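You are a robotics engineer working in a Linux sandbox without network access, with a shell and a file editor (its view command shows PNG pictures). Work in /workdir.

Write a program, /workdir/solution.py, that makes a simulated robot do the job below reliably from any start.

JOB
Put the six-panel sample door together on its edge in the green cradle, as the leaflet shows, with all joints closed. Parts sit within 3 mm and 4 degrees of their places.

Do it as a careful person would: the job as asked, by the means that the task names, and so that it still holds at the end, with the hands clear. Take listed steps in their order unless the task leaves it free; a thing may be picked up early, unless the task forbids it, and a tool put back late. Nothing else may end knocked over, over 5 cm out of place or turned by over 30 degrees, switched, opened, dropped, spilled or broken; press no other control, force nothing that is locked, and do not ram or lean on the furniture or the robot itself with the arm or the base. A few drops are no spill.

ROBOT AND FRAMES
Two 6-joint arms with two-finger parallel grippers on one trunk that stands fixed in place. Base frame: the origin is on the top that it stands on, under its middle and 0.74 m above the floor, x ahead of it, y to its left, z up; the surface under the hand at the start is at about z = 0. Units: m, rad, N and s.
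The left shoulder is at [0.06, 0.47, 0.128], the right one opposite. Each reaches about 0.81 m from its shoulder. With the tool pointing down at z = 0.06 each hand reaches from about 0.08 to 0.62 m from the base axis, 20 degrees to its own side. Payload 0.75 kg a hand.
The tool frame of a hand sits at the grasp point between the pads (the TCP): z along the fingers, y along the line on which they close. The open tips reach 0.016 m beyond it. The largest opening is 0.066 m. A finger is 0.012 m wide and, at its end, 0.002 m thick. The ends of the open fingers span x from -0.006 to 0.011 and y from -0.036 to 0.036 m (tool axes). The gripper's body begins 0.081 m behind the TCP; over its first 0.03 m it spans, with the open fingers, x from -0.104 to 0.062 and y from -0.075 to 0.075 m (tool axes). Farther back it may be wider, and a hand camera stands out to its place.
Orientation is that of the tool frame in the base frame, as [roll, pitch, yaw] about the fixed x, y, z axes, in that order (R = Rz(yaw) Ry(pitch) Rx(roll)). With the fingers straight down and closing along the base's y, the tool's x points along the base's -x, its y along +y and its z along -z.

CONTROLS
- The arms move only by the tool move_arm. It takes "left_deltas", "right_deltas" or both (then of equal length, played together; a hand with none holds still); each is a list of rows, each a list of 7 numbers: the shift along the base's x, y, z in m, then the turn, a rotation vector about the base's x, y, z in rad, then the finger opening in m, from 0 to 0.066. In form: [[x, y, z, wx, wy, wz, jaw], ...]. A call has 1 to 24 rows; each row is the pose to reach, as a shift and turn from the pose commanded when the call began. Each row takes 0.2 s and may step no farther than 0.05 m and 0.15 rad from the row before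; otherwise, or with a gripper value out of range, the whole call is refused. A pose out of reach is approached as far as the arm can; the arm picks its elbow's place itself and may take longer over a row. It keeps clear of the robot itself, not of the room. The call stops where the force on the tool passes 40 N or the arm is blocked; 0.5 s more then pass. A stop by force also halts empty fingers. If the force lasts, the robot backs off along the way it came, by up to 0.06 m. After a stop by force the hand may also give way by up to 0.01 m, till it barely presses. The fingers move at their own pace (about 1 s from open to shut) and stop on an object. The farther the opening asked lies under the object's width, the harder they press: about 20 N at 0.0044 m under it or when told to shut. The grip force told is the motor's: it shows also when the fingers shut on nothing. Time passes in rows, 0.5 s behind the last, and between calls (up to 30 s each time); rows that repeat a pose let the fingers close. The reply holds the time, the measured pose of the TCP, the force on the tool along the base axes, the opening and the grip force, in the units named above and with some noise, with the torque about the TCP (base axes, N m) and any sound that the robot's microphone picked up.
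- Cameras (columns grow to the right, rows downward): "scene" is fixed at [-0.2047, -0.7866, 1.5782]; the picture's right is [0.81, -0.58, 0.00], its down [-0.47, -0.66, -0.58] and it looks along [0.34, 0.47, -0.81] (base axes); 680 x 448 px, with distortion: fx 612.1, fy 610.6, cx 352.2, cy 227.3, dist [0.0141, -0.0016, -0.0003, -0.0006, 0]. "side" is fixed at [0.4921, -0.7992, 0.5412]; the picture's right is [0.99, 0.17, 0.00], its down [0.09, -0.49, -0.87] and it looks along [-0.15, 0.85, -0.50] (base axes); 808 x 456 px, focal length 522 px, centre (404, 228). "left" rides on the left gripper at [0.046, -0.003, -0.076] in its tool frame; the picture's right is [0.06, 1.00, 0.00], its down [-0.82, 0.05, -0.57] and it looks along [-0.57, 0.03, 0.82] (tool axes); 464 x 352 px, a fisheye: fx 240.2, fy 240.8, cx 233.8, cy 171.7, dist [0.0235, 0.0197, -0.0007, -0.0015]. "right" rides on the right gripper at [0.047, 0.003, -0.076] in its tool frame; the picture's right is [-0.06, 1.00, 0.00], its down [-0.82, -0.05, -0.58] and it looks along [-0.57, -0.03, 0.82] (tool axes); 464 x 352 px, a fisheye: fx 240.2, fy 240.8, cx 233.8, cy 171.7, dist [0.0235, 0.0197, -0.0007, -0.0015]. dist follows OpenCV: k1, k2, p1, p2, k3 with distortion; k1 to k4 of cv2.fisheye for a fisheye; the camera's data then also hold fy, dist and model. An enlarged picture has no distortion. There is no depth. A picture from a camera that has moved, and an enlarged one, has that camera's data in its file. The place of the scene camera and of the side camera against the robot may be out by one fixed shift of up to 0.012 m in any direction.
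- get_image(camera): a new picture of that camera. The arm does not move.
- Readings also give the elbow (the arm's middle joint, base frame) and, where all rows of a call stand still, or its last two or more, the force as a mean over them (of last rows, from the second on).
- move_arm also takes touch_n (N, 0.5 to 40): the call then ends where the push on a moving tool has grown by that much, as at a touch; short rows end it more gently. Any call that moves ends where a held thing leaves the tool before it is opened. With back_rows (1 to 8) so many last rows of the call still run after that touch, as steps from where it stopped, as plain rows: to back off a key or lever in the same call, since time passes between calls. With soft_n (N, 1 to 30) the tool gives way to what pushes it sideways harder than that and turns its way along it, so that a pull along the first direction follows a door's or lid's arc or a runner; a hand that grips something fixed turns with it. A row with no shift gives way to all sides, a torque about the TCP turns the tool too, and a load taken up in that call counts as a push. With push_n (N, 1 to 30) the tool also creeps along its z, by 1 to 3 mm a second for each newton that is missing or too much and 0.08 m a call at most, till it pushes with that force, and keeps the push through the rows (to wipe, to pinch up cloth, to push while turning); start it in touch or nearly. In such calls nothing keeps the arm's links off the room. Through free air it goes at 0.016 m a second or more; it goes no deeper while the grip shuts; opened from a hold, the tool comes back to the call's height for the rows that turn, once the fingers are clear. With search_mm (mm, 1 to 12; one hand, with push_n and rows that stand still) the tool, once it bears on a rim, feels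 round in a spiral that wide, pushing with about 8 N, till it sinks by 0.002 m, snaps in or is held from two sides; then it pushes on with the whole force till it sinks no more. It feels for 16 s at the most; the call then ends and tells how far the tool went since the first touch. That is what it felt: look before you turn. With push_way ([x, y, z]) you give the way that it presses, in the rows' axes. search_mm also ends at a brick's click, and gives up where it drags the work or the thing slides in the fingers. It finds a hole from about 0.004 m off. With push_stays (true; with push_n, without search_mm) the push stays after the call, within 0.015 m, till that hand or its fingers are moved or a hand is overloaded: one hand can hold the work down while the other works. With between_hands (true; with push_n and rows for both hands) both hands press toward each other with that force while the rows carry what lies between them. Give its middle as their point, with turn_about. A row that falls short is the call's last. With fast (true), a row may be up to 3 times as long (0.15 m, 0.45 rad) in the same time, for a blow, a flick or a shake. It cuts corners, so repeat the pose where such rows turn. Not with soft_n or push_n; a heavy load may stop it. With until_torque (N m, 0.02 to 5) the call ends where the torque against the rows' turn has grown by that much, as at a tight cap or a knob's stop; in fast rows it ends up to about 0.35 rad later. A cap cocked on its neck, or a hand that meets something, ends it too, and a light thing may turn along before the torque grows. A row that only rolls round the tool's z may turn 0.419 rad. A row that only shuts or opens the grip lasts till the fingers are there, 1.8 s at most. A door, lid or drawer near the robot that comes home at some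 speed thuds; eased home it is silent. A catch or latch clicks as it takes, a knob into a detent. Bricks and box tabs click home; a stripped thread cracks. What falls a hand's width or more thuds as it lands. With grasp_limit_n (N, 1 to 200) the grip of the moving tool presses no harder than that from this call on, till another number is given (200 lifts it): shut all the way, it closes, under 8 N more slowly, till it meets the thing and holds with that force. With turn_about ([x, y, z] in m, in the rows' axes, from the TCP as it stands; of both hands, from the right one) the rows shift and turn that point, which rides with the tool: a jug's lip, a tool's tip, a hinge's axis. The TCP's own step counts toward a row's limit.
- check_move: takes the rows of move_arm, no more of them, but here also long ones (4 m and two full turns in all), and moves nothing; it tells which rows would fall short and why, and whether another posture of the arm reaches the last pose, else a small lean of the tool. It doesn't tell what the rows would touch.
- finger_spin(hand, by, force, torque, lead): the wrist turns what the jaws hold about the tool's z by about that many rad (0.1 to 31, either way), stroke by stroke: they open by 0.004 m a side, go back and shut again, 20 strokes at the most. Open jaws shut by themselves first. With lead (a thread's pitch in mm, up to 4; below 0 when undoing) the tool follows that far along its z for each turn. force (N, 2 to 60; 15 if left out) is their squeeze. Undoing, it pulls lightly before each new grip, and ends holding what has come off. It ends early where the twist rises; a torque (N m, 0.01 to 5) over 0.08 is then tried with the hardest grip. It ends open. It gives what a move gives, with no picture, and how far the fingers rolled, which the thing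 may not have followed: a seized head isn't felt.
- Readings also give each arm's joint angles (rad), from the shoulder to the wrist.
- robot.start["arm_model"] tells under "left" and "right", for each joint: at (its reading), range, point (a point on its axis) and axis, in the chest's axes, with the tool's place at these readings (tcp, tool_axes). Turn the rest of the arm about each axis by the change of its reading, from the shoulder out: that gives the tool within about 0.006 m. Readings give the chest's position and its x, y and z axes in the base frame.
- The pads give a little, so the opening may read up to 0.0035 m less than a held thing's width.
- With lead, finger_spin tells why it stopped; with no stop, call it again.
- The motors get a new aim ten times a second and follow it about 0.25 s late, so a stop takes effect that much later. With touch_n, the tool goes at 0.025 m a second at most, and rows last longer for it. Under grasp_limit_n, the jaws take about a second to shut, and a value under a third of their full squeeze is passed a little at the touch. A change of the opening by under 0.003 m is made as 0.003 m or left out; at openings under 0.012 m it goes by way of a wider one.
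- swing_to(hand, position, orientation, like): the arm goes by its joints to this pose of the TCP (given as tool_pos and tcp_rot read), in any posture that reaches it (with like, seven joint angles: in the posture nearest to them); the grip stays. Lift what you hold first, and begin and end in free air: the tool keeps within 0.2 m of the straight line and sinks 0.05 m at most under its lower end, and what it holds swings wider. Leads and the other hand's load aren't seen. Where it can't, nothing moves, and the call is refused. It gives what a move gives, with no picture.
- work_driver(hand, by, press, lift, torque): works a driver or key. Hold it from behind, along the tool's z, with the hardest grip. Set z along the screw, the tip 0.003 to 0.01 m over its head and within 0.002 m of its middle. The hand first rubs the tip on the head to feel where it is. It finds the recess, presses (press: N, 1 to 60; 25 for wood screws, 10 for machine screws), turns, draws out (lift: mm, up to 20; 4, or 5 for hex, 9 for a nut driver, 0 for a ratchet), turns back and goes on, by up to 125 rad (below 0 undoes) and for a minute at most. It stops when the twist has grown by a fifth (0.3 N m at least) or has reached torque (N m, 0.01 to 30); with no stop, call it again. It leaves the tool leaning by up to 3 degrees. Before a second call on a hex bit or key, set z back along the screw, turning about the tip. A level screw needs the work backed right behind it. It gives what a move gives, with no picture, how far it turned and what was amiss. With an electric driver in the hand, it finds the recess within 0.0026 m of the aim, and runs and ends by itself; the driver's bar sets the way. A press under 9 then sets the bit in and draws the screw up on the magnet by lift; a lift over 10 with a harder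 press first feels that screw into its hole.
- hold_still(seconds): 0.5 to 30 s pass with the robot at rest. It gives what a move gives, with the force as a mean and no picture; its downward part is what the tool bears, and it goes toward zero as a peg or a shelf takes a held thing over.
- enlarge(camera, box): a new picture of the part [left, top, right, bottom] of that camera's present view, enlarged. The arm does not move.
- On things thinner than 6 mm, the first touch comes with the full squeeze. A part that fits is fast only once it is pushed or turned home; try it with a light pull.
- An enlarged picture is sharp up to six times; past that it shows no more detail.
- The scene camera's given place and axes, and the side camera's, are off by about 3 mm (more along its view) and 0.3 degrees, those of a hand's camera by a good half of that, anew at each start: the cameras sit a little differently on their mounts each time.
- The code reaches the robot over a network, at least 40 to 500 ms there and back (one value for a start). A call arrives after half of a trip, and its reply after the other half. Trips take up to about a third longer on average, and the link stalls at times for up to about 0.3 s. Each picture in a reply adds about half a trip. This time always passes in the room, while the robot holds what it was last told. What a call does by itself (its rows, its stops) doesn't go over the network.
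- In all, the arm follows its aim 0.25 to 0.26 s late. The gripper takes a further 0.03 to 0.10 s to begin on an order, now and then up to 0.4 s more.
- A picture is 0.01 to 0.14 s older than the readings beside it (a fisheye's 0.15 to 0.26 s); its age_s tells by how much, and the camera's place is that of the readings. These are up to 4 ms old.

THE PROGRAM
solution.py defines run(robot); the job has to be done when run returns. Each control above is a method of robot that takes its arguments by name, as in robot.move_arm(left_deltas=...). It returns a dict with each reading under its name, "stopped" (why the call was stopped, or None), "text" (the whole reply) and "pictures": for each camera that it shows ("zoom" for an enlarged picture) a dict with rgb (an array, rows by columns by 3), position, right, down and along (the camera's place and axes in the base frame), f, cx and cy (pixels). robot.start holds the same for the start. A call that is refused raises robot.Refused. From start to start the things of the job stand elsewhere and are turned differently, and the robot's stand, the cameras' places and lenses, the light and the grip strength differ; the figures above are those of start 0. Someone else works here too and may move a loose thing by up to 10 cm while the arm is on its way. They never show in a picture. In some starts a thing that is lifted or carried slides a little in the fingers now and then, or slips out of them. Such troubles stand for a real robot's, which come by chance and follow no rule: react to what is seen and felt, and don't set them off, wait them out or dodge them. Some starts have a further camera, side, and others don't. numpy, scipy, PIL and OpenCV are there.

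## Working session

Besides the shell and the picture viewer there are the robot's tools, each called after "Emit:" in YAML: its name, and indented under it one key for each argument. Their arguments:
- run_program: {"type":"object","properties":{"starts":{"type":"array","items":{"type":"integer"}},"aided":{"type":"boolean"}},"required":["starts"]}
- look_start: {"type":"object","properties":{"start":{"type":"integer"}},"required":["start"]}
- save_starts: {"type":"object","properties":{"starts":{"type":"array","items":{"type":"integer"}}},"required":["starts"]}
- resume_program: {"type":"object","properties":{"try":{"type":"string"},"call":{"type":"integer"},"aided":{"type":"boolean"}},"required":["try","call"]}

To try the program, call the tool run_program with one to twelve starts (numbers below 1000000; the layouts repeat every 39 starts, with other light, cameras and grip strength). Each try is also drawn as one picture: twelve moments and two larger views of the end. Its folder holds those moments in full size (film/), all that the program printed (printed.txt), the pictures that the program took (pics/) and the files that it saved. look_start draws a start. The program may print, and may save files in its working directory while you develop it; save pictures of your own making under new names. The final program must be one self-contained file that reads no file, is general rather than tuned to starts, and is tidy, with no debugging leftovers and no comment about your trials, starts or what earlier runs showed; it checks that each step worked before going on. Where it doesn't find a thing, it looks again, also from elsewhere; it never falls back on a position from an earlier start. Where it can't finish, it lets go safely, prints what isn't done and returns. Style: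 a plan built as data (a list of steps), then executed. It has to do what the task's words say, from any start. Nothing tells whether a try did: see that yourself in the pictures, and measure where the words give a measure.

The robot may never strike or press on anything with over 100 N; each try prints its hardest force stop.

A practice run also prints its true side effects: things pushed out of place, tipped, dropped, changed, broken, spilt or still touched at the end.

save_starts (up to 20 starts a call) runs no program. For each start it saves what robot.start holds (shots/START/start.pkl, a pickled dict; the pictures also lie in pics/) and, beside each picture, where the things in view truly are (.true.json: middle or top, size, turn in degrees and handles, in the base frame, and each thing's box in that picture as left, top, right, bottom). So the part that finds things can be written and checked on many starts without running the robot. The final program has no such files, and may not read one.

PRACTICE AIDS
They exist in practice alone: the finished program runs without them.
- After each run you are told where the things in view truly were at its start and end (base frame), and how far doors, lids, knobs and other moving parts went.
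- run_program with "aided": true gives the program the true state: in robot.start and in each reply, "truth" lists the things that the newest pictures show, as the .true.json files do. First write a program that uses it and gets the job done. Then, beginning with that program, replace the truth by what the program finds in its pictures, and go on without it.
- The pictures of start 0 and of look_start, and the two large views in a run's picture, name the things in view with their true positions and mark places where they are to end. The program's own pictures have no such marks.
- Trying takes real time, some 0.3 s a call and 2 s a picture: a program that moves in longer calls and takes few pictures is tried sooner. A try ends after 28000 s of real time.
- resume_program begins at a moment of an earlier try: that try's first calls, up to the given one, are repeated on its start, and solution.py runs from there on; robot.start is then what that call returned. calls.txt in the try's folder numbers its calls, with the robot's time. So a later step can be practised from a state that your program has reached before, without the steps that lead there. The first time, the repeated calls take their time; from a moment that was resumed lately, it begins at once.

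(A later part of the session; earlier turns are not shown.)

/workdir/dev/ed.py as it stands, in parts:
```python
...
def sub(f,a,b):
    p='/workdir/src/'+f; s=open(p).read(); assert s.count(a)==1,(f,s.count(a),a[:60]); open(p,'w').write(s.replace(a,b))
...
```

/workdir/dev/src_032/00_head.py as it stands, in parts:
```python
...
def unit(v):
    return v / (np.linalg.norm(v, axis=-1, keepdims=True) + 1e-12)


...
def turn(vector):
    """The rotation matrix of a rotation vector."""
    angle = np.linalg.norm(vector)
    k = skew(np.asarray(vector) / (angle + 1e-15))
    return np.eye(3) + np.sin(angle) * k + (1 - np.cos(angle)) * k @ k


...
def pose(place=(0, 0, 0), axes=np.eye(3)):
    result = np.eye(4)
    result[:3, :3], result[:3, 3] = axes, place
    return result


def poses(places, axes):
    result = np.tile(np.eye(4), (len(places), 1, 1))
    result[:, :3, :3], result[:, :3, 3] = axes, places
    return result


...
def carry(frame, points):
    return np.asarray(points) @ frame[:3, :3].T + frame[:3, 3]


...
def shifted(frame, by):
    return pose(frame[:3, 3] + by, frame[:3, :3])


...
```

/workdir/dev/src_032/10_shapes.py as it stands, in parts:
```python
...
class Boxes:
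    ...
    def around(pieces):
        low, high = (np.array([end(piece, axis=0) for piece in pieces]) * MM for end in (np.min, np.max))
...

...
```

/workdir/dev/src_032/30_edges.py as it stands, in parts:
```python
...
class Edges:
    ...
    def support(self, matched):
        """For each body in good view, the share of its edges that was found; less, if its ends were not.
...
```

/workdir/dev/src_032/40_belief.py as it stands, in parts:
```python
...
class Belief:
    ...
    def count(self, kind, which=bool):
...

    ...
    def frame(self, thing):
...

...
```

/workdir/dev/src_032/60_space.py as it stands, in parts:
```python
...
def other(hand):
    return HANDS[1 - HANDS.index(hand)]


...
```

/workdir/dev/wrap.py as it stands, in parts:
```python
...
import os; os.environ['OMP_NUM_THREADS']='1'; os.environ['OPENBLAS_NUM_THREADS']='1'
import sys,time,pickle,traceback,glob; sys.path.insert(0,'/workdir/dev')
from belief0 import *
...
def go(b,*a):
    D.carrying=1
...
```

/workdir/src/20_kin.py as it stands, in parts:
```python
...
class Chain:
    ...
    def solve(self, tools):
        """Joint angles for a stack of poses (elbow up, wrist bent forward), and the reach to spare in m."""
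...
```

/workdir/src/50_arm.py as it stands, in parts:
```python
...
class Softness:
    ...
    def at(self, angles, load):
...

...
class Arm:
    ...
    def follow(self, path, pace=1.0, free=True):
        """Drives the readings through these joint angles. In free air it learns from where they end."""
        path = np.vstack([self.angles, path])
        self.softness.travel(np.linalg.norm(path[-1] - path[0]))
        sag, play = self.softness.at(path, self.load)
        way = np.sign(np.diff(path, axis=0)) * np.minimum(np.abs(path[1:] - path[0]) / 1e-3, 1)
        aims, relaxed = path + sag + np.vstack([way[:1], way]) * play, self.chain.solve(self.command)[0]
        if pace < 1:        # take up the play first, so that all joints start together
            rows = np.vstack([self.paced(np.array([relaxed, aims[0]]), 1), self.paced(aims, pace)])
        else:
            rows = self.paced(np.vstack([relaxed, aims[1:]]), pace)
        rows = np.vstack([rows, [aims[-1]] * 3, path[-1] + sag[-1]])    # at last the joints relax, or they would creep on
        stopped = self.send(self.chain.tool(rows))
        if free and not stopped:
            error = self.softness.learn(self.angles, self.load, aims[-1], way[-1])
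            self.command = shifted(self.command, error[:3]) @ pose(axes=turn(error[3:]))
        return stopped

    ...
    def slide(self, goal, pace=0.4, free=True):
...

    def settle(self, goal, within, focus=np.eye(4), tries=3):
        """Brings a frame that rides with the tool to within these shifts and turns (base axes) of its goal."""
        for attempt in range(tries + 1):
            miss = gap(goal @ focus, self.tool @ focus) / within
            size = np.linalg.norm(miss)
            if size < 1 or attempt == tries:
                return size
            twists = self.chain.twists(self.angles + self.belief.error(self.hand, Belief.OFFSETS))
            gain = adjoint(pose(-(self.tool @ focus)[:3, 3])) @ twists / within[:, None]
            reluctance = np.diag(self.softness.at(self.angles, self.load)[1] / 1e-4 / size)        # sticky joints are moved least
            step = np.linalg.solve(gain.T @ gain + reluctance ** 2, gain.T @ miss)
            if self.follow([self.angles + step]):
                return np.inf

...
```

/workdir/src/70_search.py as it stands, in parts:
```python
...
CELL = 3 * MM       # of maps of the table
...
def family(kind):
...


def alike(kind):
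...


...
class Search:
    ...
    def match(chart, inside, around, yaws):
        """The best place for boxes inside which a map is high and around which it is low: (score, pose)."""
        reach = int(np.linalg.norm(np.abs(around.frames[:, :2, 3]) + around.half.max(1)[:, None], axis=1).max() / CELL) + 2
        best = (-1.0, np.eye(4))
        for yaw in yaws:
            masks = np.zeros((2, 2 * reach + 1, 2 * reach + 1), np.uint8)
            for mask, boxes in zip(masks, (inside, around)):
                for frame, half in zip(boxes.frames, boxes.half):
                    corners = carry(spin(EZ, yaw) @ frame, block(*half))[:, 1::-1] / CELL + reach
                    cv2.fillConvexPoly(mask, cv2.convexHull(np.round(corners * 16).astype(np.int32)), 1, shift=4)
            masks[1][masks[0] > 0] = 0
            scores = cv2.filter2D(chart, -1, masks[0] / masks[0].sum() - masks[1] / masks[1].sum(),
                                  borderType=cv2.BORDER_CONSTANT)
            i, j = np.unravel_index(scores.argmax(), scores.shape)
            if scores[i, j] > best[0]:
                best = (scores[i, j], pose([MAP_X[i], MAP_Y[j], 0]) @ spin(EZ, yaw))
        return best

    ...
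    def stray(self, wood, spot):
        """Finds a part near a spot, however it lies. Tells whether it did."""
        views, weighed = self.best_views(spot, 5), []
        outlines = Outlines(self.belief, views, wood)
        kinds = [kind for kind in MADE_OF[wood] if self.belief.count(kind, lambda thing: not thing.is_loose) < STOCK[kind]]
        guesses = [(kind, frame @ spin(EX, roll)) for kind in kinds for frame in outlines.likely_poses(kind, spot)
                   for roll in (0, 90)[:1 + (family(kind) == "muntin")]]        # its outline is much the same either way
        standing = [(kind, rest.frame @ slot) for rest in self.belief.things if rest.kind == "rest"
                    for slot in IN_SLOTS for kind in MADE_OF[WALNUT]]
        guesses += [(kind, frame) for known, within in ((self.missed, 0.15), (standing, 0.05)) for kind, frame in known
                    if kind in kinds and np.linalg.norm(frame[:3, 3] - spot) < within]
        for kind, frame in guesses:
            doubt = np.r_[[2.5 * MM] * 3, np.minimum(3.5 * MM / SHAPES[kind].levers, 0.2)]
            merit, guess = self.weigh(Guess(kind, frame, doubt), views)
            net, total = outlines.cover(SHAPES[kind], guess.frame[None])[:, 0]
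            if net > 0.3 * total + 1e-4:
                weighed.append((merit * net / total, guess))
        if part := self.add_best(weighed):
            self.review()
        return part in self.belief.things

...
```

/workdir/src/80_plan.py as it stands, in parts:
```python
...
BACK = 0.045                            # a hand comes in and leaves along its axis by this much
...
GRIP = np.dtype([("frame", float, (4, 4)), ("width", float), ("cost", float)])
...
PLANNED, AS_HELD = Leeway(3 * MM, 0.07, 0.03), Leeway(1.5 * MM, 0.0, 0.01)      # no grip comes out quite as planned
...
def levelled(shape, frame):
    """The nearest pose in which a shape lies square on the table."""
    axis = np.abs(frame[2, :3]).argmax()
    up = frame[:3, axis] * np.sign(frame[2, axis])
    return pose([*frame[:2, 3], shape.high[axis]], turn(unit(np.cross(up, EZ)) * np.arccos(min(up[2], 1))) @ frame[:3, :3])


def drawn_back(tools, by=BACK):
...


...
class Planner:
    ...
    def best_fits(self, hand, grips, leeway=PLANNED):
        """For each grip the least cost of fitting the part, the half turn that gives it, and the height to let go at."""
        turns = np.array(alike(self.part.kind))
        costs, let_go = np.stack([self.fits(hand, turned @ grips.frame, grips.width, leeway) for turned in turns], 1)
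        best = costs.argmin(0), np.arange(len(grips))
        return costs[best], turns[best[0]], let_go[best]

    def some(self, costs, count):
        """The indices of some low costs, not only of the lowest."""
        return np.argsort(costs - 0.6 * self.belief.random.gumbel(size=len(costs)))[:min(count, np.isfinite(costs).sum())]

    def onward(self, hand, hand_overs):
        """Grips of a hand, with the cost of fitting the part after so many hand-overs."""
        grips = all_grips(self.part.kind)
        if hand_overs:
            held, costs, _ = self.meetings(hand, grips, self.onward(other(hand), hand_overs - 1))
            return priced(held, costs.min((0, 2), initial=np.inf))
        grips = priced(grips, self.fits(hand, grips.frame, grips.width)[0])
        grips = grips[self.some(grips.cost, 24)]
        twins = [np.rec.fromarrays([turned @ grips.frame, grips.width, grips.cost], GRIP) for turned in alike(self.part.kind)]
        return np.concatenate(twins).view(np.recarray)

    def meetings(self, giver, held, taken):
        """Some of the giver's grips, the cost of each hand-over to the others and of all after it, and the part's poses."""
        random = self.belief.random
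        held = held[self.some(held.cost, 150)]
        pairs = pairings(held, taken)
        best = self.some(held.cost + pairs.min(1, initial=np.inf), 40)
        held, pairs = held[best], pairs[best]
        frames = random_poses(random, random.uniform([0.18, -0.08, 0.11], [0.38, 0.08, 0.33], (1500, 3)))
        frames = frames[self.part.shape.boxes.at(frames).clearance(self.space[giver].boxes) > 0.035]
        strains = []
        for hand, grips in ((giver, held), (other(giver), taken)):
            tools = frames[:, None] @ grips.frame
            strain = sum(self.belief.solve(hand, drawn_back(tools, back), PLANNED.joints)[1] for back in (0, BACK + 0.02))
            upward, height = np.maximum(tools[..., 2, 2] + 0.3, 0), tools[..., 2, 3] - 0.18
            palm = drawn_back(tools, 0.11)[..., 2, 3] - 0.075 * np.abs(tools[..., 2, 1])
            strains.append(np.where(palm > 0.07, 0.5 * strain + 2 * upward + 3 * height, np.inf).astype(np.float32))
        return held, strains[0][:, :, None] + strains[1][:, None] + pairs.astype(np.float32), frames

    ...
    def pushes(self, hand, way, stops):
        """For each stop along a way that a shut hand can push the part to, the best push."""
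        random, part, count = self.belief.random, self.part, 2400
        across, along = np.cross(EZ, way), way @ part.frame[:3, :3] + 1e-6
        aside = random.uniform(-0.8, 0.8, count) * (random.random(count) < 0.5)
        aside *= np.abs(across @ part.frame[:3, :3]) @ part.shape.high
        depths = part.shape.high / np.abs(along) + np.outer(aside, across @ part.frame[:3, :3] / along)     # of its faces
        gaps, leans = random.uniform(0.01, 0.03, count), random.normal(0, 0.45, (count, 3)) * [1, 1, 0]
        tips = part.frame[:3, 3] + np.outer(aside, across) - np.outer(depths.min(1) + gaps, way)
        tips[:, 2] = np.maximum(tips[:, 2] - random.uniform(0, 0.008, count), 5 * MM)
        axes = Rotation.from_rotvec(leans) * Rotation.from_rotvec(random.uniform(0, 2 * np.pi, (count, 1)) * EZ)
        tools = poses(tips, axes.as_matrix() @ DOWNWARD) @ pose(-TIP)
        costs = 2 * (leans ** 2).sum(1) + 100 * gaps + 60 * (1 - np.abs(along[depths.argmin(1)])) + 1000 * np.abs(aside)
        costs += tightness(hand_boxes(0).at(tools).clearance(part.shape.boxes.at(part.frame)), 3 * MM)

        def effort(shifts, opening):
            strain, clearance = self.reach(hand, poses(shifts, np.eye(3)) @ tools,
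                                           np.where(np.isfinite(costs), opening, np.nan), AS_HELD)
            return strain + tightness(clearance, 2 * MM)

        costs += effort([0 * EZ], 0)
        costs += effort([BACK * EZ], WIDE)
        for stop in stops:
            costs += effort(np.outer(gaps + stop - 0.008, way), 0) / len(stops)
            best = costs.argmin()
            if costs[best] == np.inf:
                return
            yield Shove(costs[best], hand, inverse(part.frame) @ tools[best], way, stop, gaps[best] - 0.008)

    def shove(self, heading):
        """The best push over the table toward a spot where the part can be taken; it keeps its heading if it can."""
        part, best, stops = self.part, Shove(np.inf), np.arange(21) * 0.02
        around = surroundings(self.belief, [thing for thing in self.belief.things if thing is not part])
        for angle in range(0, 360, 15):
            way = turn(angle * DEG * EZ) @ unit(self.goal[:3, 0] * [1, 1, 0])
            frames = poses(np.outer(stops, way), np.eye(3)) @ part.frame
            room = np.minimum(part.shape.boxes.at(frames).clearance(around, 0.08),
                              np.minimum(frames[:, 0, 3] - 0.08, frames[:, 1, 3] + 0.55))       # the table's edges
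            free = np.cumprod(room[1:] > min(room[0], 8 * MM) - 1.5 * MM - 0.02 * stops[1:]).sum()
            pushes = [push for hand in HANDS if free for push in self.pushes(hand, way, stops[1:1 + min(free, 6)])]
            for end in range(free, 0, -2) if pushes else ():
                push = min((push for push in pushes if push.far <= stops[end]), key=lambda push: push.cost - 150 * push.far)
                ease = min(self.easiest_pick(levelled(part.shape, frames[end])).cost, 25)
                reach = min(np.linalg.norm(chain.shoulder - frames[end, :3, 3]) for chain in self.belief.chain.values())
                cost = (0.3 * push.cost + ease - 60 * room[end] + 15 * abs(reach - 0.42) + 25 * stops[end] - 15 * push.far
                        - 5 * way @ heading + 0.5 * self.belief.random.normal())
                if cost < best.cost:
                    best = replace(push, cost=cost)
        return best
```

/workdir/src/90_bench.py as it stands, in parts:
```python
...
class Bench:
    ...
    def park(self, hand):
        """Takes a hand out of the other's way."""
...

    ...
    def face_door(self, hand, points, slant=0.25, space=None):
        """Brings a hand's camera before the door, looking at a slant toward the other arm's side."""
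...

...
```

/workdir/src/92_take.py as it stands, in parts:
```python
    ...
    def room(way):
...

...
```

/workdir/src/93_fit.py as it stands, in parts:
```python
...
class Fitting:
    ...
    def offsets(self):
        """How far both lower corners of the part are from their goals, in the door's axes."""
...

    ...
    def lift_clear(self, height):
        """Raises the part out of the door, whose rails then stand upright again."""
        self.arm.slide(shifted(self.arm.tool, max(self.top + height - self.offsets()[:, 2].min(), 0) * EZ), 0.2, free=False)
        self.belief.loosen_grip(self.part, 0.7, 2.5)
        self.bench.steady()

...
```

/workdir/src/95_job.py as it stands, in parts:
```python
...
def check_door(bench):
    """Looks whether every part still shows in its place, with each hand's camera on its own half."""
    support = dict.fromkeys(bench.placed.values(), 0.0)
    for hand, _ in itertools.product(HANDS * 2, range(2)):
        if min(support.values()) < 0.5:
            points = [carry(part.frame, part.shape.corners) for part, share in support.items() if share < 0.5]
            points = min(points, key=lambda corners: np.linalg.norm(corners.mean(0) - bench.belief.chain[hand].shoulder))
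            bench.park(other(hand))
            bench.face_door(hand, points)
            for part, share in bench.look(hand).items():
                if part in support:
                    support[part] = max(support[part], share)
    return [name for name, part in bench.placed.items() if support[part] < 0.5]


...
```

```bash
cd /workdir && cp -r src dev/src_033b && cat > /tmp/e.py <<'EOF'
import sys; sys.path.insert(0,'/workdir/dev')
from ed import *
sub('50_arm.py','''        rows = np.vstack([rows, [aims[-1]] * 3, path[-1] + sag[-1]])    # at last the joints relax, or they would creep on
''','''        rows = np.vstack([rows, [aims[-1]] * 3, path[-1] + sag[-1]])    # at last relax, or the joints would creep on
''')
sub('50_arm.py','''            reluctance = np.diag(self.softness.at(self.angles, self.load)[1] / 1e-4 / size)        # sticky joints are moved least
''','''            play = self.softness.at(self.angles, self.load)[1]
            reluctance = np.diag(play / 1e-4 / size)        # sticky joints are moved least
''')
sub('70_search.py','''        reach = int(np.linalg.norm(np.abs(around.frames[:, :2, 3]) + around.half.max(1)[:, None], axis=1).max() / CELL) + 2
        best = (-1.0, np.eye(4))
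''','''        extents = np.abs(around.frames[:, :2, 3]) + around.half.max(1)[:, None]
        reach, best = int(np.linalg.norm(extents, axis=1).max() / CELL) + 2, (-1.0, np.eye(4))
''')
sub('70_search.py','''        kinds = [kind for kind in MADE_OF[wood] if self.belief.count(kind, lambda thing: not thing.is_loose) < STOCK[kind]]
''','''        kinds = [kind for kind in MADE_OF[wood]
                 if self.belief.count(kind, lambda thing: not thing.is_loose) < STOCK[kind]]
''')
sub('70_search.py','''[:1 + (family(kind) == "muntin")]]        # its outline is much the same either way''','''[:1 + (family(kind) == "muntin")]]      # its outline is much alike either way''')
sub('80_plan.py','''    return pose([*frame[:2, 3], shape.high[axis]], turn(unit(np.cross(up, EZ)) * np.arccos(min(up[2], 1))) @ frame[:3, :3])
''','''    righting = turn(unit(np.cross(up, EZ)) * np.arccos(min(up[2], 1)))
    return pose([*frame[:2, 3], shape.high[axis]], righting @ frame[:3, :3])
''')
sub('80_plan.py','''"""For each grip the least cost of fitting the part, the half turn that gives it, and the height to let go at."""''','''"""For each grip the least cost of fitting the part, the half turn that gives it, and where to let go."""''')
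sub('80_plan.py','''        return np.argsort(costs - 0.6 * self.belief.random.gumbel(size=len(costs)))[:min(count, np.isfinite(costs).sum())]
''','''        order = np.argsort(costs - 0.6 * self.belief.random.gumbel(size=len(costs)))
        return order[:min(count, np.isfinite(costs).sum())]
''')
sub('80_plan.py','''        twins = [np.rec.fromarrays([turned @ grips.frame, grips.width, grips.cost], GRIP) for turned in alike(self.part.kind)]
''','''        twins = [np.rec.fromarrays([turned @ grips.frame, grips.width, grips.cost], GRIP)
                 for turned in alike(self.part.kind)]
''')
sub('80_plan.py','''"""Some of the giver's grips, the cost of each hand-over to the others and of all after it, and the part's poses."""''','''"""Some of the giver's grips, the cost of each hand-over with all that follows it, and the part's poses."""''')
sub('80_plan.py','''            strain = sum(self.belief.solve(hand, drawn_back(tools, back), PLANNED.joints)[1] for back in (0, BACK + 0.02))
''','''            strain = sum(self.belief.solve(hand, drawn_back(tools, back), PLANNED.joints)[1]
                         for back in (0, BACK + 0.02))
''')
sub('80_plan.py','''along)     # of its faces''','''along)  # of faces''')
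sub('80_plan.py','''                push = min((push for push in pushes if push.far <= stops[end]), key=lambda push: push.cost - 150 * push.far)
''','''                push = min((push for push in pushes if push.far <= stops[end]),
                           key=lambda push: push.cost - 150 * push.far)
''')
sub('80_plan.py','''                cost = (0.3 * push.cost + ease - 60 * room[end] + 15 * abs(reach - 0.42) + 25 * stops[end] - 15 * push.far
                        - 5 * way @ heading + 0.5 * self.belief.random.normal())''','''                cost = (0.3 * push.cost + ease - 60 * room[end] + 15 * abs(reach - 0.42) + 25 * stops[end]
                        - 15 * push.far - 5 * way @ heading + 0.5 * self.belief.random.normal())''')
sub('93_fit.py','''        self.arm.slide(shifted(self.arm.tool, max(self.top + height - self.offsets()[:, 2].min(), 0) * EZ), 0.2, free=False)
''','''        rise = max(self.top + height - self.offsets()[:, 2].min(), 0)
        self.arm.slide(shifted(self.arm.tool, rise * EZ), 0.2, free=False)
''')
sub('95_job.py','''            points = [carry(part.frame, part.shape.corners) for part, share in support.items() if share < 0.5]
            points = min(points, key=lambda corners: np.linalg.norm(corners.mean(0) - bench.belief.chain[hand].shoulder))
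            bench.park(other(hand))
            bench.face_door(hand, points)
''','''            nearest = min((part for part, share in support.items() if share < 0.5),
                          key=lambda part: np.linalg.norm(part.frame[:3, 3] - bench.belief.chain[hand].shoulder))
            bench.park(other(hand))
            bench.face_door(hand, carry(nearest.frame, nearest.shape.corners))
''')
EOF
python /tmp/e.py; awk 'length>120 {print FILENAME":"FNR": "$0}' src/*.py; python dev/names.py; cat dev/wrap.py | head -120; cmp solution.py dev/driver.py
```

```text
unused []
unused methods []
lines 2761 long 0
# dev harness: logs to files, overlays, checkpoints
import os; os.environ['OMP_NUM_THREADS']='1'; os.environ['OPENBLAS_NUM_THREADS']='1'
import sys,time,pickle,traceback,glob; sys.path.insert(0,'/workdir/dev')
from belief0 import *
cv2.setNumThreads(1)
class D: dump=1; sd=0; n=0; clock=0; job=None; truth=None; f=None; depth=0; reply=None; pics=True; t0=time.time()
def log(*a):
    if D.f is None: D.f=open('log.txt','w')
    print(f'{D.n:4d} {D.clock:6.1f} '+' '*D.depth+' '.join(str(x) for x in a),file=D.f,flush=True)
def r1(v,k=1): return '['+' '.join(f'{x:.{k}f}' for x in np.ravel(v))+']'
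def six(e): return r1(np.asarray(e)/spread(1,1))
def record(*a):
    with open('rec.pkl','ab') as f: pickle.dump(a,f)
def records(run):
    out=[]
    with open(f'/workdir/runs/{run}/rec.pkl','rb') as f:
        while True:
            try: out.append(pickle.load(f))
            except EOFError: return out
def drop_now(kw):
    """practice only: opens the jaws somewhere in a carry, to exercise the recovery"""
    h='left' if 'left_deltas' in kw else 'right'; rows=kw[h+'_deltas']; st=getattr(D,'step',None)
    if not (D.job and st and st.name in getattr(D,'drops',()) and D.job.belief.held_by(h) and rows[0][6]==0 and len(rows)>8 and getattr(D,'carrying',0)): return False
    if D.rng.random()<0.35: return False
    k=int(D.rng.integers(1,len(rows)-5)); w=min(D.job.belief.opening[h]+.016,.066)
    kw[h+'_deltas']=rows[:k]+[rows[k][:6]+[w],rows[k+1][:6]+[w]]+[rows[k+1][:6]+[w]]*2+[rows[k+1][:6]+[0.]]*2; D.drops.remove(st.name); return True
class R:
    def __init__(s,robot,start=None): s.r=robot; s.start=start or robot.start; s.Refused=robot.Refused
    def __getattr__(s,k):
        def f(**kw):
            fake=k=='move_arm' and drop_now(kw)
            o=getattr(s.r,k)(**kw); D.n+=1
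            if fake: o=dict(o,stopped='the held thing left the tool (TEST)')
            D.n+=0; D.clock=o.get('clock',D.clock)
            if o.get('truth'): D.truth=o['truth']
            record('call',D.n,k,kw,{a:b for a,b in o.items() if a not in('pictures','truth')},{c:{a:b for a,b in p.items() if a!='rgb'} for c,p in o.get('pictures',{}).items()})
            if k=='move_arm':
                D.reply=o; h='left' if 'left_deltas' in kw else 'right'
                t=[l for l in o['text'].splitlines() if 'sound' in l.lower() or 'short' in l.lower() or 'heard' in l.lower()]
                if o['stopped'] or t: log('!!',h,o['stopped'],t,'F',r1(o[h+'_contact_force']))
            return o
        return f
def short(a):
    if isinstance(a,Step): return a.name
    if isinstance(a,Thing): return a.kind
    if isinstance(a,str): return a
    if isinstance(a,Choice): return f'cost {a.cost:.1f} {a.hand} w{a.grip.width*1e3:.0f} at {r1(carry(a.grip.frame,PAD)*1e3,0)} z{r1(a.grip.frame[:3,2],2)}'+('' if a.meeting is None else f' meet {r1(a.meeting[:3,3]*1e3,0)} next w{a.next_grip.width*1e3:.0f} at {r1(carry(a.next_grip.frame,PAD)*1e3,0)} z{r1(a.next_grip.frame[:3,2],2)}')
    return ''
def traced(cls,name,result=False):
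    f=getattr(cls,name)
    def g(*a,**k):
        log(name,*[short(x) for x in a if short(x)]); D.depth+=1
        try:
            r=f(*a,**k)
            if result: log('->',r)
            return r
        except Trouble as e: log('TROUBLE in',name,e); raise
        finally: D.depth-=1
    setattr(cls,name,g)
    if cls is door: globals()[name]=g
def state(B):
    out=[]; st=getattr(D,'step',None)
    for t in B.things:
        if t.holder or (st and t.place is not None and t not in D.job.placed.values()):
            cr=D.job.door.frame; s=''
            if st and st.kind==t.kind and all(m in D.job.placed for m in st.mates):
                F=inverse(cr)@B.frame(t); G=inverse(cr)@D.job.goal(st)
                e=min((gap(F,G@S) for S in alike(t.kind)),key=lambda e:np.linalg.norm(e[3:]))
                if np.linalg.norm(e[3:])<.5 and np.linalg.norm(e[:2])<.03:
                    J=adjoint(inverse(pose(B.frame(t)[:3,3],cr[:3,:3])))@(B.gain(t)-B.gain(D.job.door))
                    s='off '+six(e)+(' sd '+six(np.sqrt(np.diag(J@B.cov@J.T))) if D.sd else '')
            out.append(s)
    return ' '.join(out)
def freeze(B):
    b=B.copy()
    for t in b.things: t.shape=None
    return b
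def thaw(b):
    for t in b.things: t.shape=SHAPES[t.kind]
    return b
def load_see(run,n):
    b,p,png=pickle.load(open(f'/workdir/runs/{run}/see/{n:04d}.pkl','rb')); p.rgb=cv2.imdecode(png,1).astype(np.float32)+4
    return thaw(b),p
_see=Belief.see
def see(B,pic,*a):
    if D.job is None or B is not D.job.belief or getattr(D,'quiet',0): return _see(B,pic,*a)
    if D.dump:
        os.makedirs('see',exist_ok=True); p=copy.copy(pic); p.rgb=None
        pickle.dump((freeze(B),p,cv2.imencode('.png',np.clip(pic.rgb-3.5,0,255).astype(np.uint8))[1]),open(f'see/{D.n:04d}.pkl','wb'))
    keep={}; _fit=Belief.fit; _take=Belief.take
    def fit(b,p,w): f=_fit(b,p,w); keep.setdefault('f',f); return f
    def take(b,f): keep['2']=f is not keep['f']; keep['f']=f; _take(b,f)
    Belief.fit=fit; Belief.take=take; held={t:t.frame.copy() for t in B.things if t.holder}; tool=B.tool(pic.hand)
    try: sup=_see(B,pic)
    finally: Belief.fit=_fit; Belief.take=_take
    f=keep.get('f')
    if D.pics:
        os.makedirs('ov',exist_ok=True); im=draw(pic,f.edges,f.matched) if f else np.clip(pic.rgb,0,255).astype(np.uint8)
        cv2.putText(im,f'{D.n} {pic.hand[0]}',(4,16),0,.55,(255,255,0),1,cv2.LINE_AA); Image.fromarray(im).save(f'ov/{D.n:04d}.jpg',quality=88)
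    log('see',pic.hand[0]+'2'*keep.get('2',0),' '.join(f"{'*' if t.holder else ''}{t.kind.replace(' ','')[:6]}:{v*10:.0f}" for t,v in sup.items() if t.holder or v<.6),
        'dT',r1(np.array([np.linalg.norm(x) for x in gap(B.tool(pic.hand),tool).reshape(2,3)])/[MM,DEG]),*['slip '+six(gap(t.frame@pose(carry(inverse(F),PAD)),F@pose(carry(inverse(F),PAD)))) for t,F in held.items()],state(B))
    return sup
Belief.see=see
_review=Search.review
def review(s):
    D.quiet=1
    try: _review(s)
    finally: D.quiet=0
Search.review=review
_settle=Arm.settle
def settle_(s,goal,within,focus=np.eye(4),**k):
    n=D.n; e0=gap(s.tool@focus,goal@focus); r=_settle(s,goal,within,focus,**k); log('settle',D.n-n,f'{r:.1f}',six(e0),'->',six(gap(s.tool@focus,goal@focus))); return r
Arm.settle=settle_
_jaw=Arm.set_jaw
def set_jaw(s,o):
    r=_jaw(s,o); log('jaw',s.hand[0],f'{o*1e3:.0f} -> {s.opening*1e3:.1f} F {D.reply[s.hand+"_finger_force"]}'); return r
Arm.set_jaw=set_jaw
_follow=Arm.follow
def follow(s,path,pace=1.0,free=True,**k):
    q0=s.angles; c0=s.chain.solve(s.command)[0]; sag=s.softness.learnt
```

Emit:
run_program:
  starts: [53,74,46,91,57,58,59,60,61,62]

```text
start 53: the program ran to its end; ended at 1421 s after 781 calls; force stops 0; side effects: none; picture: runs/034_start53/film.png
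truly, at the start (base frame, m): door stile middle [0.216, 0.006, 0.01], turned -90.0 degrees; door stile middle [0.293, 0.025, 0.01], turned -97.0 degrees; end rail middle [0.298, 0.267, 0.01], turned -88.0 degrees; middle rail middle [0.3, 0.419, 0.01], turned -83.0 degrees; middle rail middle [0.256, 0.336, 0.01], turned -81.0 degrees; end rail middle [0.32, 0.48, 0.01], turned -90.0 degrees; long muntin middle [0.562, 0.359, 0.012], turned -52.0 degrees; short muntin middle [0.356, 0.562, 0.012], turned 37.0 degrees; long muntin middle [0.464, 0.266, 0.012], turned 173.0 degrees; large door panel middle [0.267, -0.314, 0.042], turned -109.0 degrees; small door panel middle [0.176, -0.283, 0.042], turned -109.0 degrees; large door panel middle [0.222, -0.299, 0.042], turned -109.0 degrees; large door panel middle [0.456, -0.336, 0.042], turned -57.0 degrees; small door panel middle [0.496, -0.31, 0.042], turned -57.0 degrees; large door panel middle [0.416, -0.362, 0.042], turned -57.0 degrees; panel rest middle [0.222, -0.299, 0.01], turned -109.0 degrees
truly, at the end (base frame, m): door stile middle [0.402, 0.02, 0.186], turned -90.0 degrees; door stile middle [0.403, 0.02, 0.028], turned -90.0 degrees; end rail middle [0.402, 0.203, 0.107], turned -90.0 degrees; middle rail middle [0.403, -0.024, 0.107], turned -90.0 degrees; middle rail middle [0.403, 0.065, 0.107], turned -90.0 degrees; end rail middle [0.403, -0.162, 0.107], turned 90.0 degrees; long muntin middle [0.403, -0.092, 0.107], turned 90.0 degrees; short muntin middle [0.403, 0.02, 0.107], turned -90.0 degrees; long muntin middle [0.403, 0.133, 0.107], turned -90.0 degrees; large door panel middle [0.403, -0.092, 0.069], turned 90.0 degrees; small door panel middle [0.403, 0.02, 0.069], turned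 90.0 degrees; large door panel middle [0.403, 0.133, 0.144], turned 90.0 degrees; large door panel middle [0.403, -0.092, 0.144], turned 90.0 degrees; small door panel middle [0.403, 0.021, 0.144], turned -90.0 degrees; large door panel middle [0.403, 0.133, 0.069], turned 90.0 degrees; panel rest middle [0.456, -0.335, 0.01], turned -57.0 degrees
doubtful []
calls 781 real 1521 cpu 107

start 74: the program ran to its end; ended at 1598 s after 809 calls; force stops 0; side effects: none; picture: runs/034_start74/film.png
truly, at the start (base frame, m): door stile middle [0.259, 0.032, 0.01], turned -89.0 degrees; door stile middle [0.318, 0.007, 0.01], turned -89.0 degrees; end rail middle [0.336, 0.28, 0.01], turned -82.0 degrees; middle rail middle [0.293, 0.405, 0.01], turned -86.0 degrees; middle rail middle [0.274, 0.346, 0.01], turned -88.0 degrees; end rail middle [0.325, 0.479, 0.01], turned -97.0 degrees; long muntin middle [0.336, 0.553, 0.012], turned 7.0 degrees; short muntin middle [0.533, 0.466, 0.012], turned -112.0 degrees; long muntin middle [0.492, 0.05, 0.012], turned -91.0 degrees; large door panel middle [0.32, -0.341, 0.042], turned -104.0 degrees; small door panel middle [0.226, -0.318, 0.042], turned -104.0 degrees; large door panel middle [0.273, -0.329, 0.042], turned -104.0 degrees; large door panel middle [0.505, -0.32, 0.042], turned -69.0 degrees; small door panel middle [0.55, -0.303, 0.042], turned -69.0 degrees; large door panel middle [0.46, -0.337, 0.042], turned -69.0 degrees; panel rest middle [0.273, -0.329, 0.01], turned -104.0 degrees
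truly, at the end (base frame, m): door stile middle [0.403, 0.02, 0.186], turned -90.0 degrees; door stile middle [0.403, 0.02, 0.028], turned -90.0 degrees; end rail middle [0.403, 0.202, 0.107], turned -90.0 degrees; middle rail middle [0.403, 0.064, 0.107], turned -90.0 degrees; middle rail middle [0.403, -0.024, 0.107], turned -90.0 degrees; end rail middle [0.404, -0.162, 0.107], turned 90.0 degrees; long muntin middle [0.403, -0.092, 0.107], turned -90.0 degrees; short muntin middle [0.403, 0.02, 0.107], turned 90.0 degrees; long muntin middle [0.403, 0.133, 0.107], turned -90.0 degrees; large door panel middle [0.403, 0.133, 0.144], turned -90.0 degrees; small door panel middle [0.403, 0.02, 0.144], turned 90.0 degrees; large door panel middle [0.403, -0.092, 0.144], turned 90.0 degrees; large door panel middle [0.403, -0.092, 0.069], turned 90.0 degrees; small door panel middle [0.403, 0.021, 0.069], turned -90.0 degrees; large door panel middle [0.403, 0.132, 0.069], turned -90.0 degrees; panel rest middle [0.273, -0.329, 0.01], turned -104.0 degrees
doubtful []
calls 809 real 1591 cpu 139

start 46: the program ran to its end; ended at 1462 s after 861 calls; force stops 0; side effects: none; picture: runs/034_start46/film.png
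truly, at the start (base frame, m): door stile middle [0.195, 0.022, 0.01], turned -91.0 degrees; door stile middle [0.317, 0.016, 0.01], turned -90.0 degrees; end rail middle [0.328, 0.268, 0.01], turned -82.0 degrees; middle rail middle [0.304, 0.425, 0.01], turned -85.0 degrees; middle rail middle [0.392, 0.358, 0.01], turned -96.0 degrees; end rail middle [0.358, 0.512, 0.01], turned -104.0 degrees; long muntin middle [0.581, 0.527, 0.012], turned -16.0 degrees; short muntin middle [0.584, 0.395, 0.012], turned -47.0 degrees; long muntin middle [0.564, 0.303, 0.012], turned -168.0 degrees; large door panel middle [0.276, -0.288, 0.042], turned -88.0 degrees; small door panel middle [0.18, -0.292, 0.042], turned -88.0 degrees; large door panel middle [0.228, -0.29, 0.042], turned -88.0 degrees; large door panel middle [0.539, -0.295, 0.042], turned -101.0 degrees; small door panel middle [0.586, -0.304, 0.042], turned -101.0 degrees; large door panel middle [0.492, -0.286, 0.042], turned -101.0 degrees; panel rest middle [0.228, -0.29, 0.01], turned -88.0 degrees
truly, at the end (base frame, m): door stile middle [0.403, 0.019, 0.186], turned -90.0 degrees; door stile middle [0.403, 0.019, 0.028], turned -90.0 degrees; end rail middle [0.402, -0.163, 0.107], turned 90.0 degrees; middle rail middle [0.403, -0.025, 0.107], turned -90.0 degrees; middle rail middle [0.403, 0.063, 0.107], turned 90.0 degrees; end rail middle [0.403, 0.201, 0.107], turned -91.0 degrees; long muntin middle [0.403, -0.093, 0.107], turned 90.0 degrees; short muntin middle [0.403, 0.019, 0.107], turned -90.0 degrees; long muntin middle [0.403, 0.131, 0.107], turned 90.0 degrees; large door panel middle [0.403, 0.131, 0.069], turned -90.0 degrees; small door panel middle [0.403, 0.019, 0.069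], turned 90.0 degrees; large door panel middle [0.403, -0.093, 0.069], turned 90.0 degrees; large door panel middle [0.403, 0.131, 0.144], turned -90.0 degrees; small door panel middle [0.403, 0.019, 0.144], turned -90.0 degrees; large door panel middle [0.403, -0.093, 0.144], turned -90.0 degrees; panel rest middle [0.227, -0.29, 0.01], turned -89.0 degrees
doubtful []
calls 861 real 1573 cpu 121

start 91: the program ran to its end; ended at 1713 s after 928 calls; force stops 0; side effects: none; picture: runs/034_start91/film.png
truly, at the start (base frame, m): door stile middle [0.239, 0.024, 0.01], turned -93.0 degrees; door stile middle [0.318, 0.047, 0.01], turned -86.0 degrees; end rail middle [0.332, 0.288, 0.01], turned -85.0 degrees; middle rail middle [0.246, 0.427, 0.01], turned -93.0 degrees; middle rail middle [0.316, 0.364, 0.01], turned -84.0 degrees; end rail middle [0.273, 0.495, 0.01], turned -99.0 degrees; long muntin middle [0.641, 0.466, 0.012], turned 80.0 degrees; short muntin middle [0.585, 0.351, 0.012], turned -47.0 degrees; long muntin middle [0.48, 0.382, 0.012], turned 106.0 degrees; large door panel middle [0.3, -0.296, 0.042], turned -56.0 degrees; small door panel middle [0.22, -0.35, 0.042], turned -56.0 degrees; large door panel middle [0.26, -0.323, 0.042], turned -56.0 degrees; large door panel middle [0.58, -0.304, 0.042], turned -74.0 degrees; small door panel middle [0.627, -0.291, 0.042], turned -74.0 degrees; large door panel middle [0.534, -0.317, 0.042], turned -74.0 degrees; panel rest middle [0.26, -0.323, 0.01], turned -56.0 degrees
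truly, at the end (base frame, m): door stile middle [0.403, 0.021, 0.186], turned -90.0 degrees; door stile middle [0.403, 0.021, 0.028], turned -90.0 degrees; end rail middle [0.403, 0.203, 0.107], turned -90.0 degrees; middle rail middle [0.403, -0.023, 0.107], turned -90.0 degrees; middle rail middle [0.403, 0.065, 0.107], turned -90.0 degrees; end rail middle [0.403, -0.161, 0.107], turned 90.0 degrees; long muntin middle [0.403, -0.09, 0.107], turned 90.0 degrees; short muntin middle [0.403, 0.022, 0.107], turned -90.0 degrees; long muntin middle [0.403, 0.134, 0.107], turned 90.0 degrees; large door panel middle [0.403, -0.09, 0.069], turned -90.0 degrees; small door panel middle [0.403, 0.022, 0.069], turned -90.0 degrees; large door panel middle [0.403, 0.133, 0.069], turned -90.0 degrees; large door panel middle [0.403, 0.134, 0.144], turned 90.0 degrees; small door panel middle [0.403, 0.022, 0.144], turned 90.0 degrees; large door panel middle [0.403, -0.09, 0.144], turned -90.0 degrees; panel rest middle [0.259, -0.323, 0.01], turned -56.0 degrees
doubtful []
calls 928 real 1721 cpu 169

start 57: the program ran to its end; ended at 1655 s after 934 calls; force stops 0; side effects: none; picture: runs/034_start57/film.png
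truly, at the start (base frame, m): door stile middle [0.211, 0.059, 0.01], turned -94.0 degrees; door stile middle [0.307, 0.099, 0.01], turned -87.0 degrees; end rail middle [0.3, 0.347, 0.01], turned -91.0 degrees; middle rail middle [0.407, 0.477, 0.01], turned -84.0 degrees; middle rail middle [0.306, 0.408, 0.01], turned -95.0 degrees; end rail middle [0.265, 0.562, 0.01], turned -72.0 degrees; long muntin middle [0.497, 0.166, 0.012], turned 91.0 degrees; short muntin middle [0.41, 0.613, 0.012], turned -31.0 degrees; long muntin middle [0.481, 0.356, 0.012], turned -92.0 degrees; large door panel middle [0.258, -0.266, 0.042], turned -84.0 degrees; small door panel middle [0.162, -0.276, 0.042], turned -84.0 degrees; large door panel middle [0.21, -0.271, 0.042], turned -84.0 degrees; large door panel middle [0.429, -0.27, 0.042], turned -52.0 degrees; small door panel middle [0.467, -0.241, 0.042], turned -52.0 degrees; large door panel middle [0.391, -0.299, 0.042], turned -52.0 degrees; panel rest middle [0.21, -0.271, 0.01], turned -84.0 degrees
truly, at the end (base frame, m): door stile middle [0.403, 0.069, 0.186], turned -90.0 degrees; door stile middle [0.403, 0.07, 0.028], turned -90.0 degrees; end rail middle [0.403, 0.252, 0.107], turned -90.0 degrees; middle rail middle [0.403, 0.114, 0.107], turned -90.0 degrees; middle rail middle [0.403, 0.025, 0.107], turned -90.0 degrees; end rail middle [0.403, -0.113, 0.107], turned 90.0 degrees; long muntin middle [0.403, -0.043, 0.107], turned 90.0 degrees; short muntin middle [0.403, 0.07, 0.107], turned 90.0 degrees; long muntin middle [0.403, 0.181, 0.107], turned -90.0 degrees; large door panel middle [0.403, 0.182, 0.069], turned 90.0 degrees; small door panel middle [0.403, 0.07, 0.069], turned -90.0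 degrees; large door panel middle [0.403, -0.043, 0.069], turned 90.0 degrees; large door panel middle [0.403, -0.043, 0.144], turned -90.0 degrees; small door panel middle [0.403, 0.069, 0.144], turned -90.0 degrees; large door panel middle [0.403, 0.181, 0.144], turned 90.0 degrees; panel rest middle [0.43, -0.273, 0.01], turned -53.0 degrees
doubtful []
calls 934 real 1724 cpu 171

start 58: the program ran to its end; ended at 1429 s after 787 calls; force stops 0; side effects: none; picture: runs/034_start58/film.png
truly, at the start (base frame, m): door stile middle [0.146, -0.006, 0.01], turned -82.0 degrees; door stile middle [0.25, -0.041, 0.01], turned -98.0 degrees; end rail middle [0.294, 0.223, 0.01], turned -77.0 degrees; middle rail middle [0.229, 0.371, 0.01], turned -93.0 degrees; middle rail middle [0.215, 0.305, 0.01], turned -99.0 degrees; end rail middle [0.254, 0.479, 0.01], turned -108.0 degrees; long muntin middle [0.461, 0.227, 0.012], turned 55.0 degrees; short muntin middle [0.393, 0.473, 0.012], turned -171.0 degrees; long muntin middle [0.465, 0.377, 0.012], turned 14.0 degrees; large door panel middle [0.295, -0.361, 0.042], turned -80.0 degrees; small door panel middle [0.2, -0.378, 0.042], turned -80.0 degrees; large door panel middle [0.247, -0.37, 0.042], turned -80.0 degrees; large door panel middle [0.482, -0.34, 0.042], turned -94.0 degrees; small door panel middle [0.53, -0.343, 0.042], turned -94.0 degrees; large door panel middle [0.435, -0.337, 0.042], turned -94.0 degrees; door leaflet middle [0.627, -0.03, 0.133], turned -90.0 degrees
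truly, at the end (base frame, m): door stile middle [0.353, -0.03, 0.186], turned -90.0 degrees; door stile middle [0.353, -0.03, 0.028], turned -90.0 degrees; end rail middle [0.353, 0.152, 0.107], turned -89.0 degrees; middle rail middle [0.353, -0.074, 0.107], turned -90.0 degrees; middle rail middle [0.353, 0.014, 0.107], turned -90.0 degrees; end rail middle [0.353, -0.212, 0.107], turned 90.0 degrees; long muntin middle [0.353, -0.142, 0.107], turned -90.0 degrees; short muntin middle [0.353, -0.029, 0.107], turned -90.0 degrees; long muntin middle [0.353, 0.083, 0.107], turned -90.0 degrees; large door panel middle [0.353, 0.082, 0.069], turned -90.0 degrees; small door panel middle [0.353, -0.029, 0.144], turned -90.0 degrees; large door panel middle [0.353, -0.141, 0.144], turned 90.0 degrees; large door panel middle [0.353, 0.083, 0.144], turned -90.0 degrees; small door panel middle [0.353, -0.03, 0.069], turned -90.0 degrees; large door panel middle [0.353, -0.142, 0.069], turned 90.0 degrees; panel rest middle [0.249, -0.37, 0.01], turned -80.0 degrees
doubtful []
calls 787 real 1498 cpu 98

start 59: the program ran to its end; ended at 1753 s after 885 calls; force stops 0; side effects: none; picture: runs/034_start59/film.png
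truly, at the start (base frame, m): door stile middle [0.231, -0.001, 0.01], turned -89.0 degrees; door stile middle [0.32, -0.003, 0.01], turned -95.0 degrees; end rail middle [0.335, 0.243, 0.01], turned -95.0 degrees; middle rail middle [0.37, 0.375, 0.01], turned -81.0 degrees; middle rail middle [0.28, 0.304, 0.01], turned -93.0 degrees; end rail middle [0.387, 0.478, 0.01], turned -78.0 degrees; long muntin middle [0.497, 0.147, 0.012], turned -95.0 degrees; short muntin middle [0.595, 0.31, 0.012], turned -136.0 degrees; long muntin middle [0.509, 0.239, 0.012], turned 1.0 degrees; large door panel middle [0.307, -0.406, 0.042], turned -104.0 degrees; small door panel middle [0.214, -0.382, 0.042], turned -104.0 degrees; large door panel middle [0.261, -0.394, 0.042], turned -104.0 degrees; large door panel middle [0.575, -0.367, 0.042], turned -91.0 degrees; small door panel middle [0.623, -0.368, 0.042], turned -91.0 degrees; large door panel middle [0.527, -0.367, 0.042], turned -91.0 degrees; panel rest middle [0.261, -0.394, 0.01], turned -104.0 degrees
truly, at the end (base frame, m): door stile middle [0.403, -0.03, 0.186], turned -90.0 degrees; door stile middle [0.403, -0.03, 0.028], turned -90.0 degrees; end rail middle [0.403, -0.212, 0.107], turned 90.0 degrees; middle rail middle [0.403, 0.014, 0.107], turned -90.0 degrees; middle rail middle [0.403, -0.074, 0.107], turned -90.0 degrees; end rail middle [0.403, 0.152, 0.107], turned -90.0 degrees; long muntin middle [0.403, -0.142, 0.107], turned 90.0 degrees; short muntin middle [0.403, -0.029, 0.107], turned 90.0 degrees; long muntin middle [0.403, 0.082, 0.107], turned -90.0 degrees; large door panel middle [0.403, 0.082, 0.069], turned 90.0 degrees; small door panel middle [0.403, -0.029, 0.069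], turned -90.0 degrees; large door panel middle [0.403, -0.141, 0.144], turned -90.0 degrees; large door panel middle [0.403, 0.083, 0.144], turned -90.0 degrees; small door panel middle [0.403, -0.029, 0.144], turned -90.0 degrees; large door panel middle [0.403, -0.142, 0.069], turned -90.0 degrees; panel rest middle [0.261, -0.394, 0.01], turned -105.0 degrees
doubtful []
calls 885 real 1733 cpu 143

start 60: the program ran to its end; ended at 1536 s after 836 calls; force stops 0; side effects: none; picture: runs/034_start60/film.png
truly, at the start (base frame, m): door stile middle [0.254, 0.036, 0.01], turned -88.0 degrees; door stile middle [0.325, 0.046, 0.01], turned -88.0 degrees; end rail middle [0.354, 0.292, 0.01], turned -96.0 degrees; middle rail middle [0.335, 0.41, 0.01], turned -96.0 degrees; middle rail middle [0.313, 0.351, 0.01], turned -90.0 degrees; end rail middle [0.296, 0.486, 0.01], turned -96.0 degrees; long muntin middle [0.131, 0.147, 0.012], turned -9.0 degrees; short muntin middle [0.474, 0.503, 0.012], turned -128.0 degrees; long muntin middle [0.572, 0.443, 0.012], turned 36.0 degrees; large door panel middle [0.283, -0.308, 0.042], turned -78.0 degrees; small door panel middle [0.189, -0.328, 0.042], turned -78.0 degrees; large door panel middle [0.236, -0.318, 0.042], turned -78.0 degrees; large door panel middle [0.509, -0.332, 0.042], turned -62.0 degrees; small door panel middle [0.551, -0.309, 0.042], turned -62.0 degrees; large door panel middle [0.467, -0.355, 0.042], turned -62.0 degrees; panel rest middle [0.236, -0.318, 0.01], turned -78.0 degrees
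truly, at the end (base frame, m): door stile middle [0.404, 0.02, 0.186], turned -90.0 degrees; door stile middle [0.403, 0.02, 0.028], turned -90.0 degrees; end rail middle [0.403, 0.202, 0.107], turned -90.0 degrees; middle rail middle [0.403, -0.024, 0.107], turned -90.0 degrees; middle rail middle [0.404, 0.064, 0.107], turned -90.0 degrees; end rail middle [0.403, -0.162, 0.107], turned 90.0 degrees; long muntin middle [0.403, 0.132, 0.107], turned 90.0 degrees; short muntin middle [0.403, 0.02, 0.107], turned 90.0 degrees; long muntin middle [0.403, -0.092, 0.107], turned 90.0 degrees; large door panel middle [0.403, 0.132, 0.069], turned -90.0 degrees; small door panel middle [0.403, 0.02, 0.144], turned 90.0 degrees; large door panel middle [0.403, 0.132, 0.144], turned -90.0 degrees; large door panel middle [0.403, -0.091, 0.144], turned -90.0 degrees; small door panel middle [0.403, 0.02, 0.069], turned 90.0 degrees; large door panel middle [0.403, -0.092, 0.069], turned 90.0 degrees; panel rest middle [0.236, -0.318, 0.01], turned -78.0 degrees
doubtful []
calls 836 real 1591 cpu 123

start 61: the program ran to its end; ended at 1413 s after 799 calls; force stops 0; side effects: none; picture: runs/034_start61/film.png
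truly, at the start (base frame, m): door stile middle [0.194, 0.014, 0.01], turned -80.0 degrees; door stile middle [0.312, -0.01, 0.01], turned -97.0 degrees; end rail middle [0.244, 0.27, 0.01], turned -75.0 degrees; middle rail middle [0.264, 0.411, 0.01], turned -82.0 degrees; middle rail middle [0.327, 0.343, 0.01], turned -91.0 degrees; end rail middle [0.27, 0.516, 0.01], turned -64.0 degrees; long muntin middle [0.488, 0.559, 0.012], turned -32.0 degrees; short muntin middle [0.466, 0.428, 0.012], turned 49.0 degrees; long muntin middle [0.608, 0.415, 0.012], turned -56.0 degrees; large door panel middle [0.349, -0.306, 0.042], turned -81.0 degrees; small door panel middle [0.255, -0.322, 0.042], turned -81.0 degrees; large door panel middle [0.302, -0.314, 0.042], turned -81.0 degrees; large door panel middle [0.555, -0.324, 0.042], turned -68.0 degrees; small door panel middle [0.6, -0.306, 0.042], turned -68.0 degrees; large door panel middle [0.511, -0.342, 0.042], turned -68.0 degrees; door leaflet middle [0.586, 0.003, 0.133], turned -98.0 degrees
truly, at the end (base frame, m): door stile middle [0.403, 0.02, 0.186], turned -90.0 degrees; door stile middle [0.403, 0.02, 0.028], turned -90.0 degrees; end rail middle [0.403, 0.202, 0.107], turned -90.0 degrees; middle rail middle [0.403, 0.064, 0.107], turned -90.0 degrees; middle rail middle [0.403, -0.024, 0.107], turned -90.0 degrees; end rail middle [0.403, -0.162, 0.107], turned 90.0 degrees; long muntin middle [0.403, -0.092, 0.107], turned -90.0 degrees; short muntin middle [0.403, 0.021, 0.107], turned -90.0 degrees; long muntin middle [0.403, 0.133, 0.107], turned -90.0 degrees; large door panel middle [0.403, -0.092, 0.069], turned 90.0 degrees; small door panel middle [0.403, 0.02, 0.069], turned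 -90.0 degrees; large door panel middle [0.403, 0.133, 0.144], turned -90.0 degrees; large door panel middle [0.403, -0.091, 0.144], turned -90.0 degrees; small door panel middle [0.403, 0.021, 0.144], turned -90.0 degrees; large door panel middle [0.403, 0.132, 0.069], turned 90.0 degrees; panel rest middle [0.3, -0.314, 0.01], turned -81.0 degrees
doubtful []
calls 799 real 1526 cpu 118

start 62: the program ran to its end; ended at 1358 s after 796 calls; force stops 0; side effects: none; picture: runs/034_start62/film.png
truly, at the start (base frame, m): door stile middle [0.16, -0.061, 0.01], turned -78.0 degrees; door stile middle [0.263, -0.025, 0.01], turned -89.0 degrees; end rail middle [0.201, 0.215, 0.01], turned -91.0 degrees; middle rail middle [0.233, 0.37, 0.01], turned -76.0 degrees; middle rail middle [0.273, 0.285, 0.01], turned -88.0 degrees; end rail middle [0.336, 0.442, 0.01], turned -88.0 degrees; long muntin middle [0.46, 0.109, 0.012], turned 136.0 degrees; short muntin middle [0.571, 0.315, 0.012], turned 101.0 degrees; long muntin middle [0.461, -0.045, 0.012], turned -45.0 degrees; large door panel middle [0.301, -0.348, 0.042], turned -92.0 degrees; small door panel middle [0.205, -0.345, 0.042], turned -92.0 degrees; large door panel middle [0.253, -0.347, 0.042], turned -92.0 degrees; large door panel middle [0.438, -0.389, 0.042], turned -65.0 degrees; small door panel middle [0.482, -0.369, 0.042], turned -65.0 degrees; large door panel middle [0.395, -0.409, 0.042], turned -65.0 degrees; panel rest middle [0.253, -0.347, 0.01], turned -92.0 degrees
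truly, at the end (base frame, m): door stile middle [0.353, -0.03, 0.186], turned -90.0 degrees; door stile middle [0.353, -0.031, 0.028], turned -90.0 degrees; end rail middle [0.353, 0.152, 0.107], turned -90.0 degrees; middle rail middle [0.353, -0.074, 0.107], turned -90.0 degrees; middle rail middle [0.353, 0.014, 0.107], turned -90.0 degrees; end rail middle [0.354, -0.212, 0.107], turned 90.0 degrees; long muntin middle [0.353, -0.142, 0.107], turned -90.0 degrees; short muntin middle [0.353, -0.03, 0.107], turned 90.0 degrees; long muntin middle [0.353, 0.082, 0.107], turned 90.0 degrees; large door panel middle [0.353, 0.082, 0.144], turned -90.0 degrees; small door panel middle [0.353, -0.03, 0.069], turned 90.0 degrees; large door panel middle [0.353, -0.142, 0.144], turned 90.0 degrees; large door panel middle [0.353, -0.142, 0.069], turned -90.0 degrees; small door panel middle [0.354, -0.03, 0.144], turned 90.0 degrees; large door panel middle [0.353, 0.082, 0.069], turned 90.0 degrees; panel rest middle [0.439, -0.388, 0.01], turned -65.0 degrees
doubtful []
calls 796 real 1481 cpu 99
```

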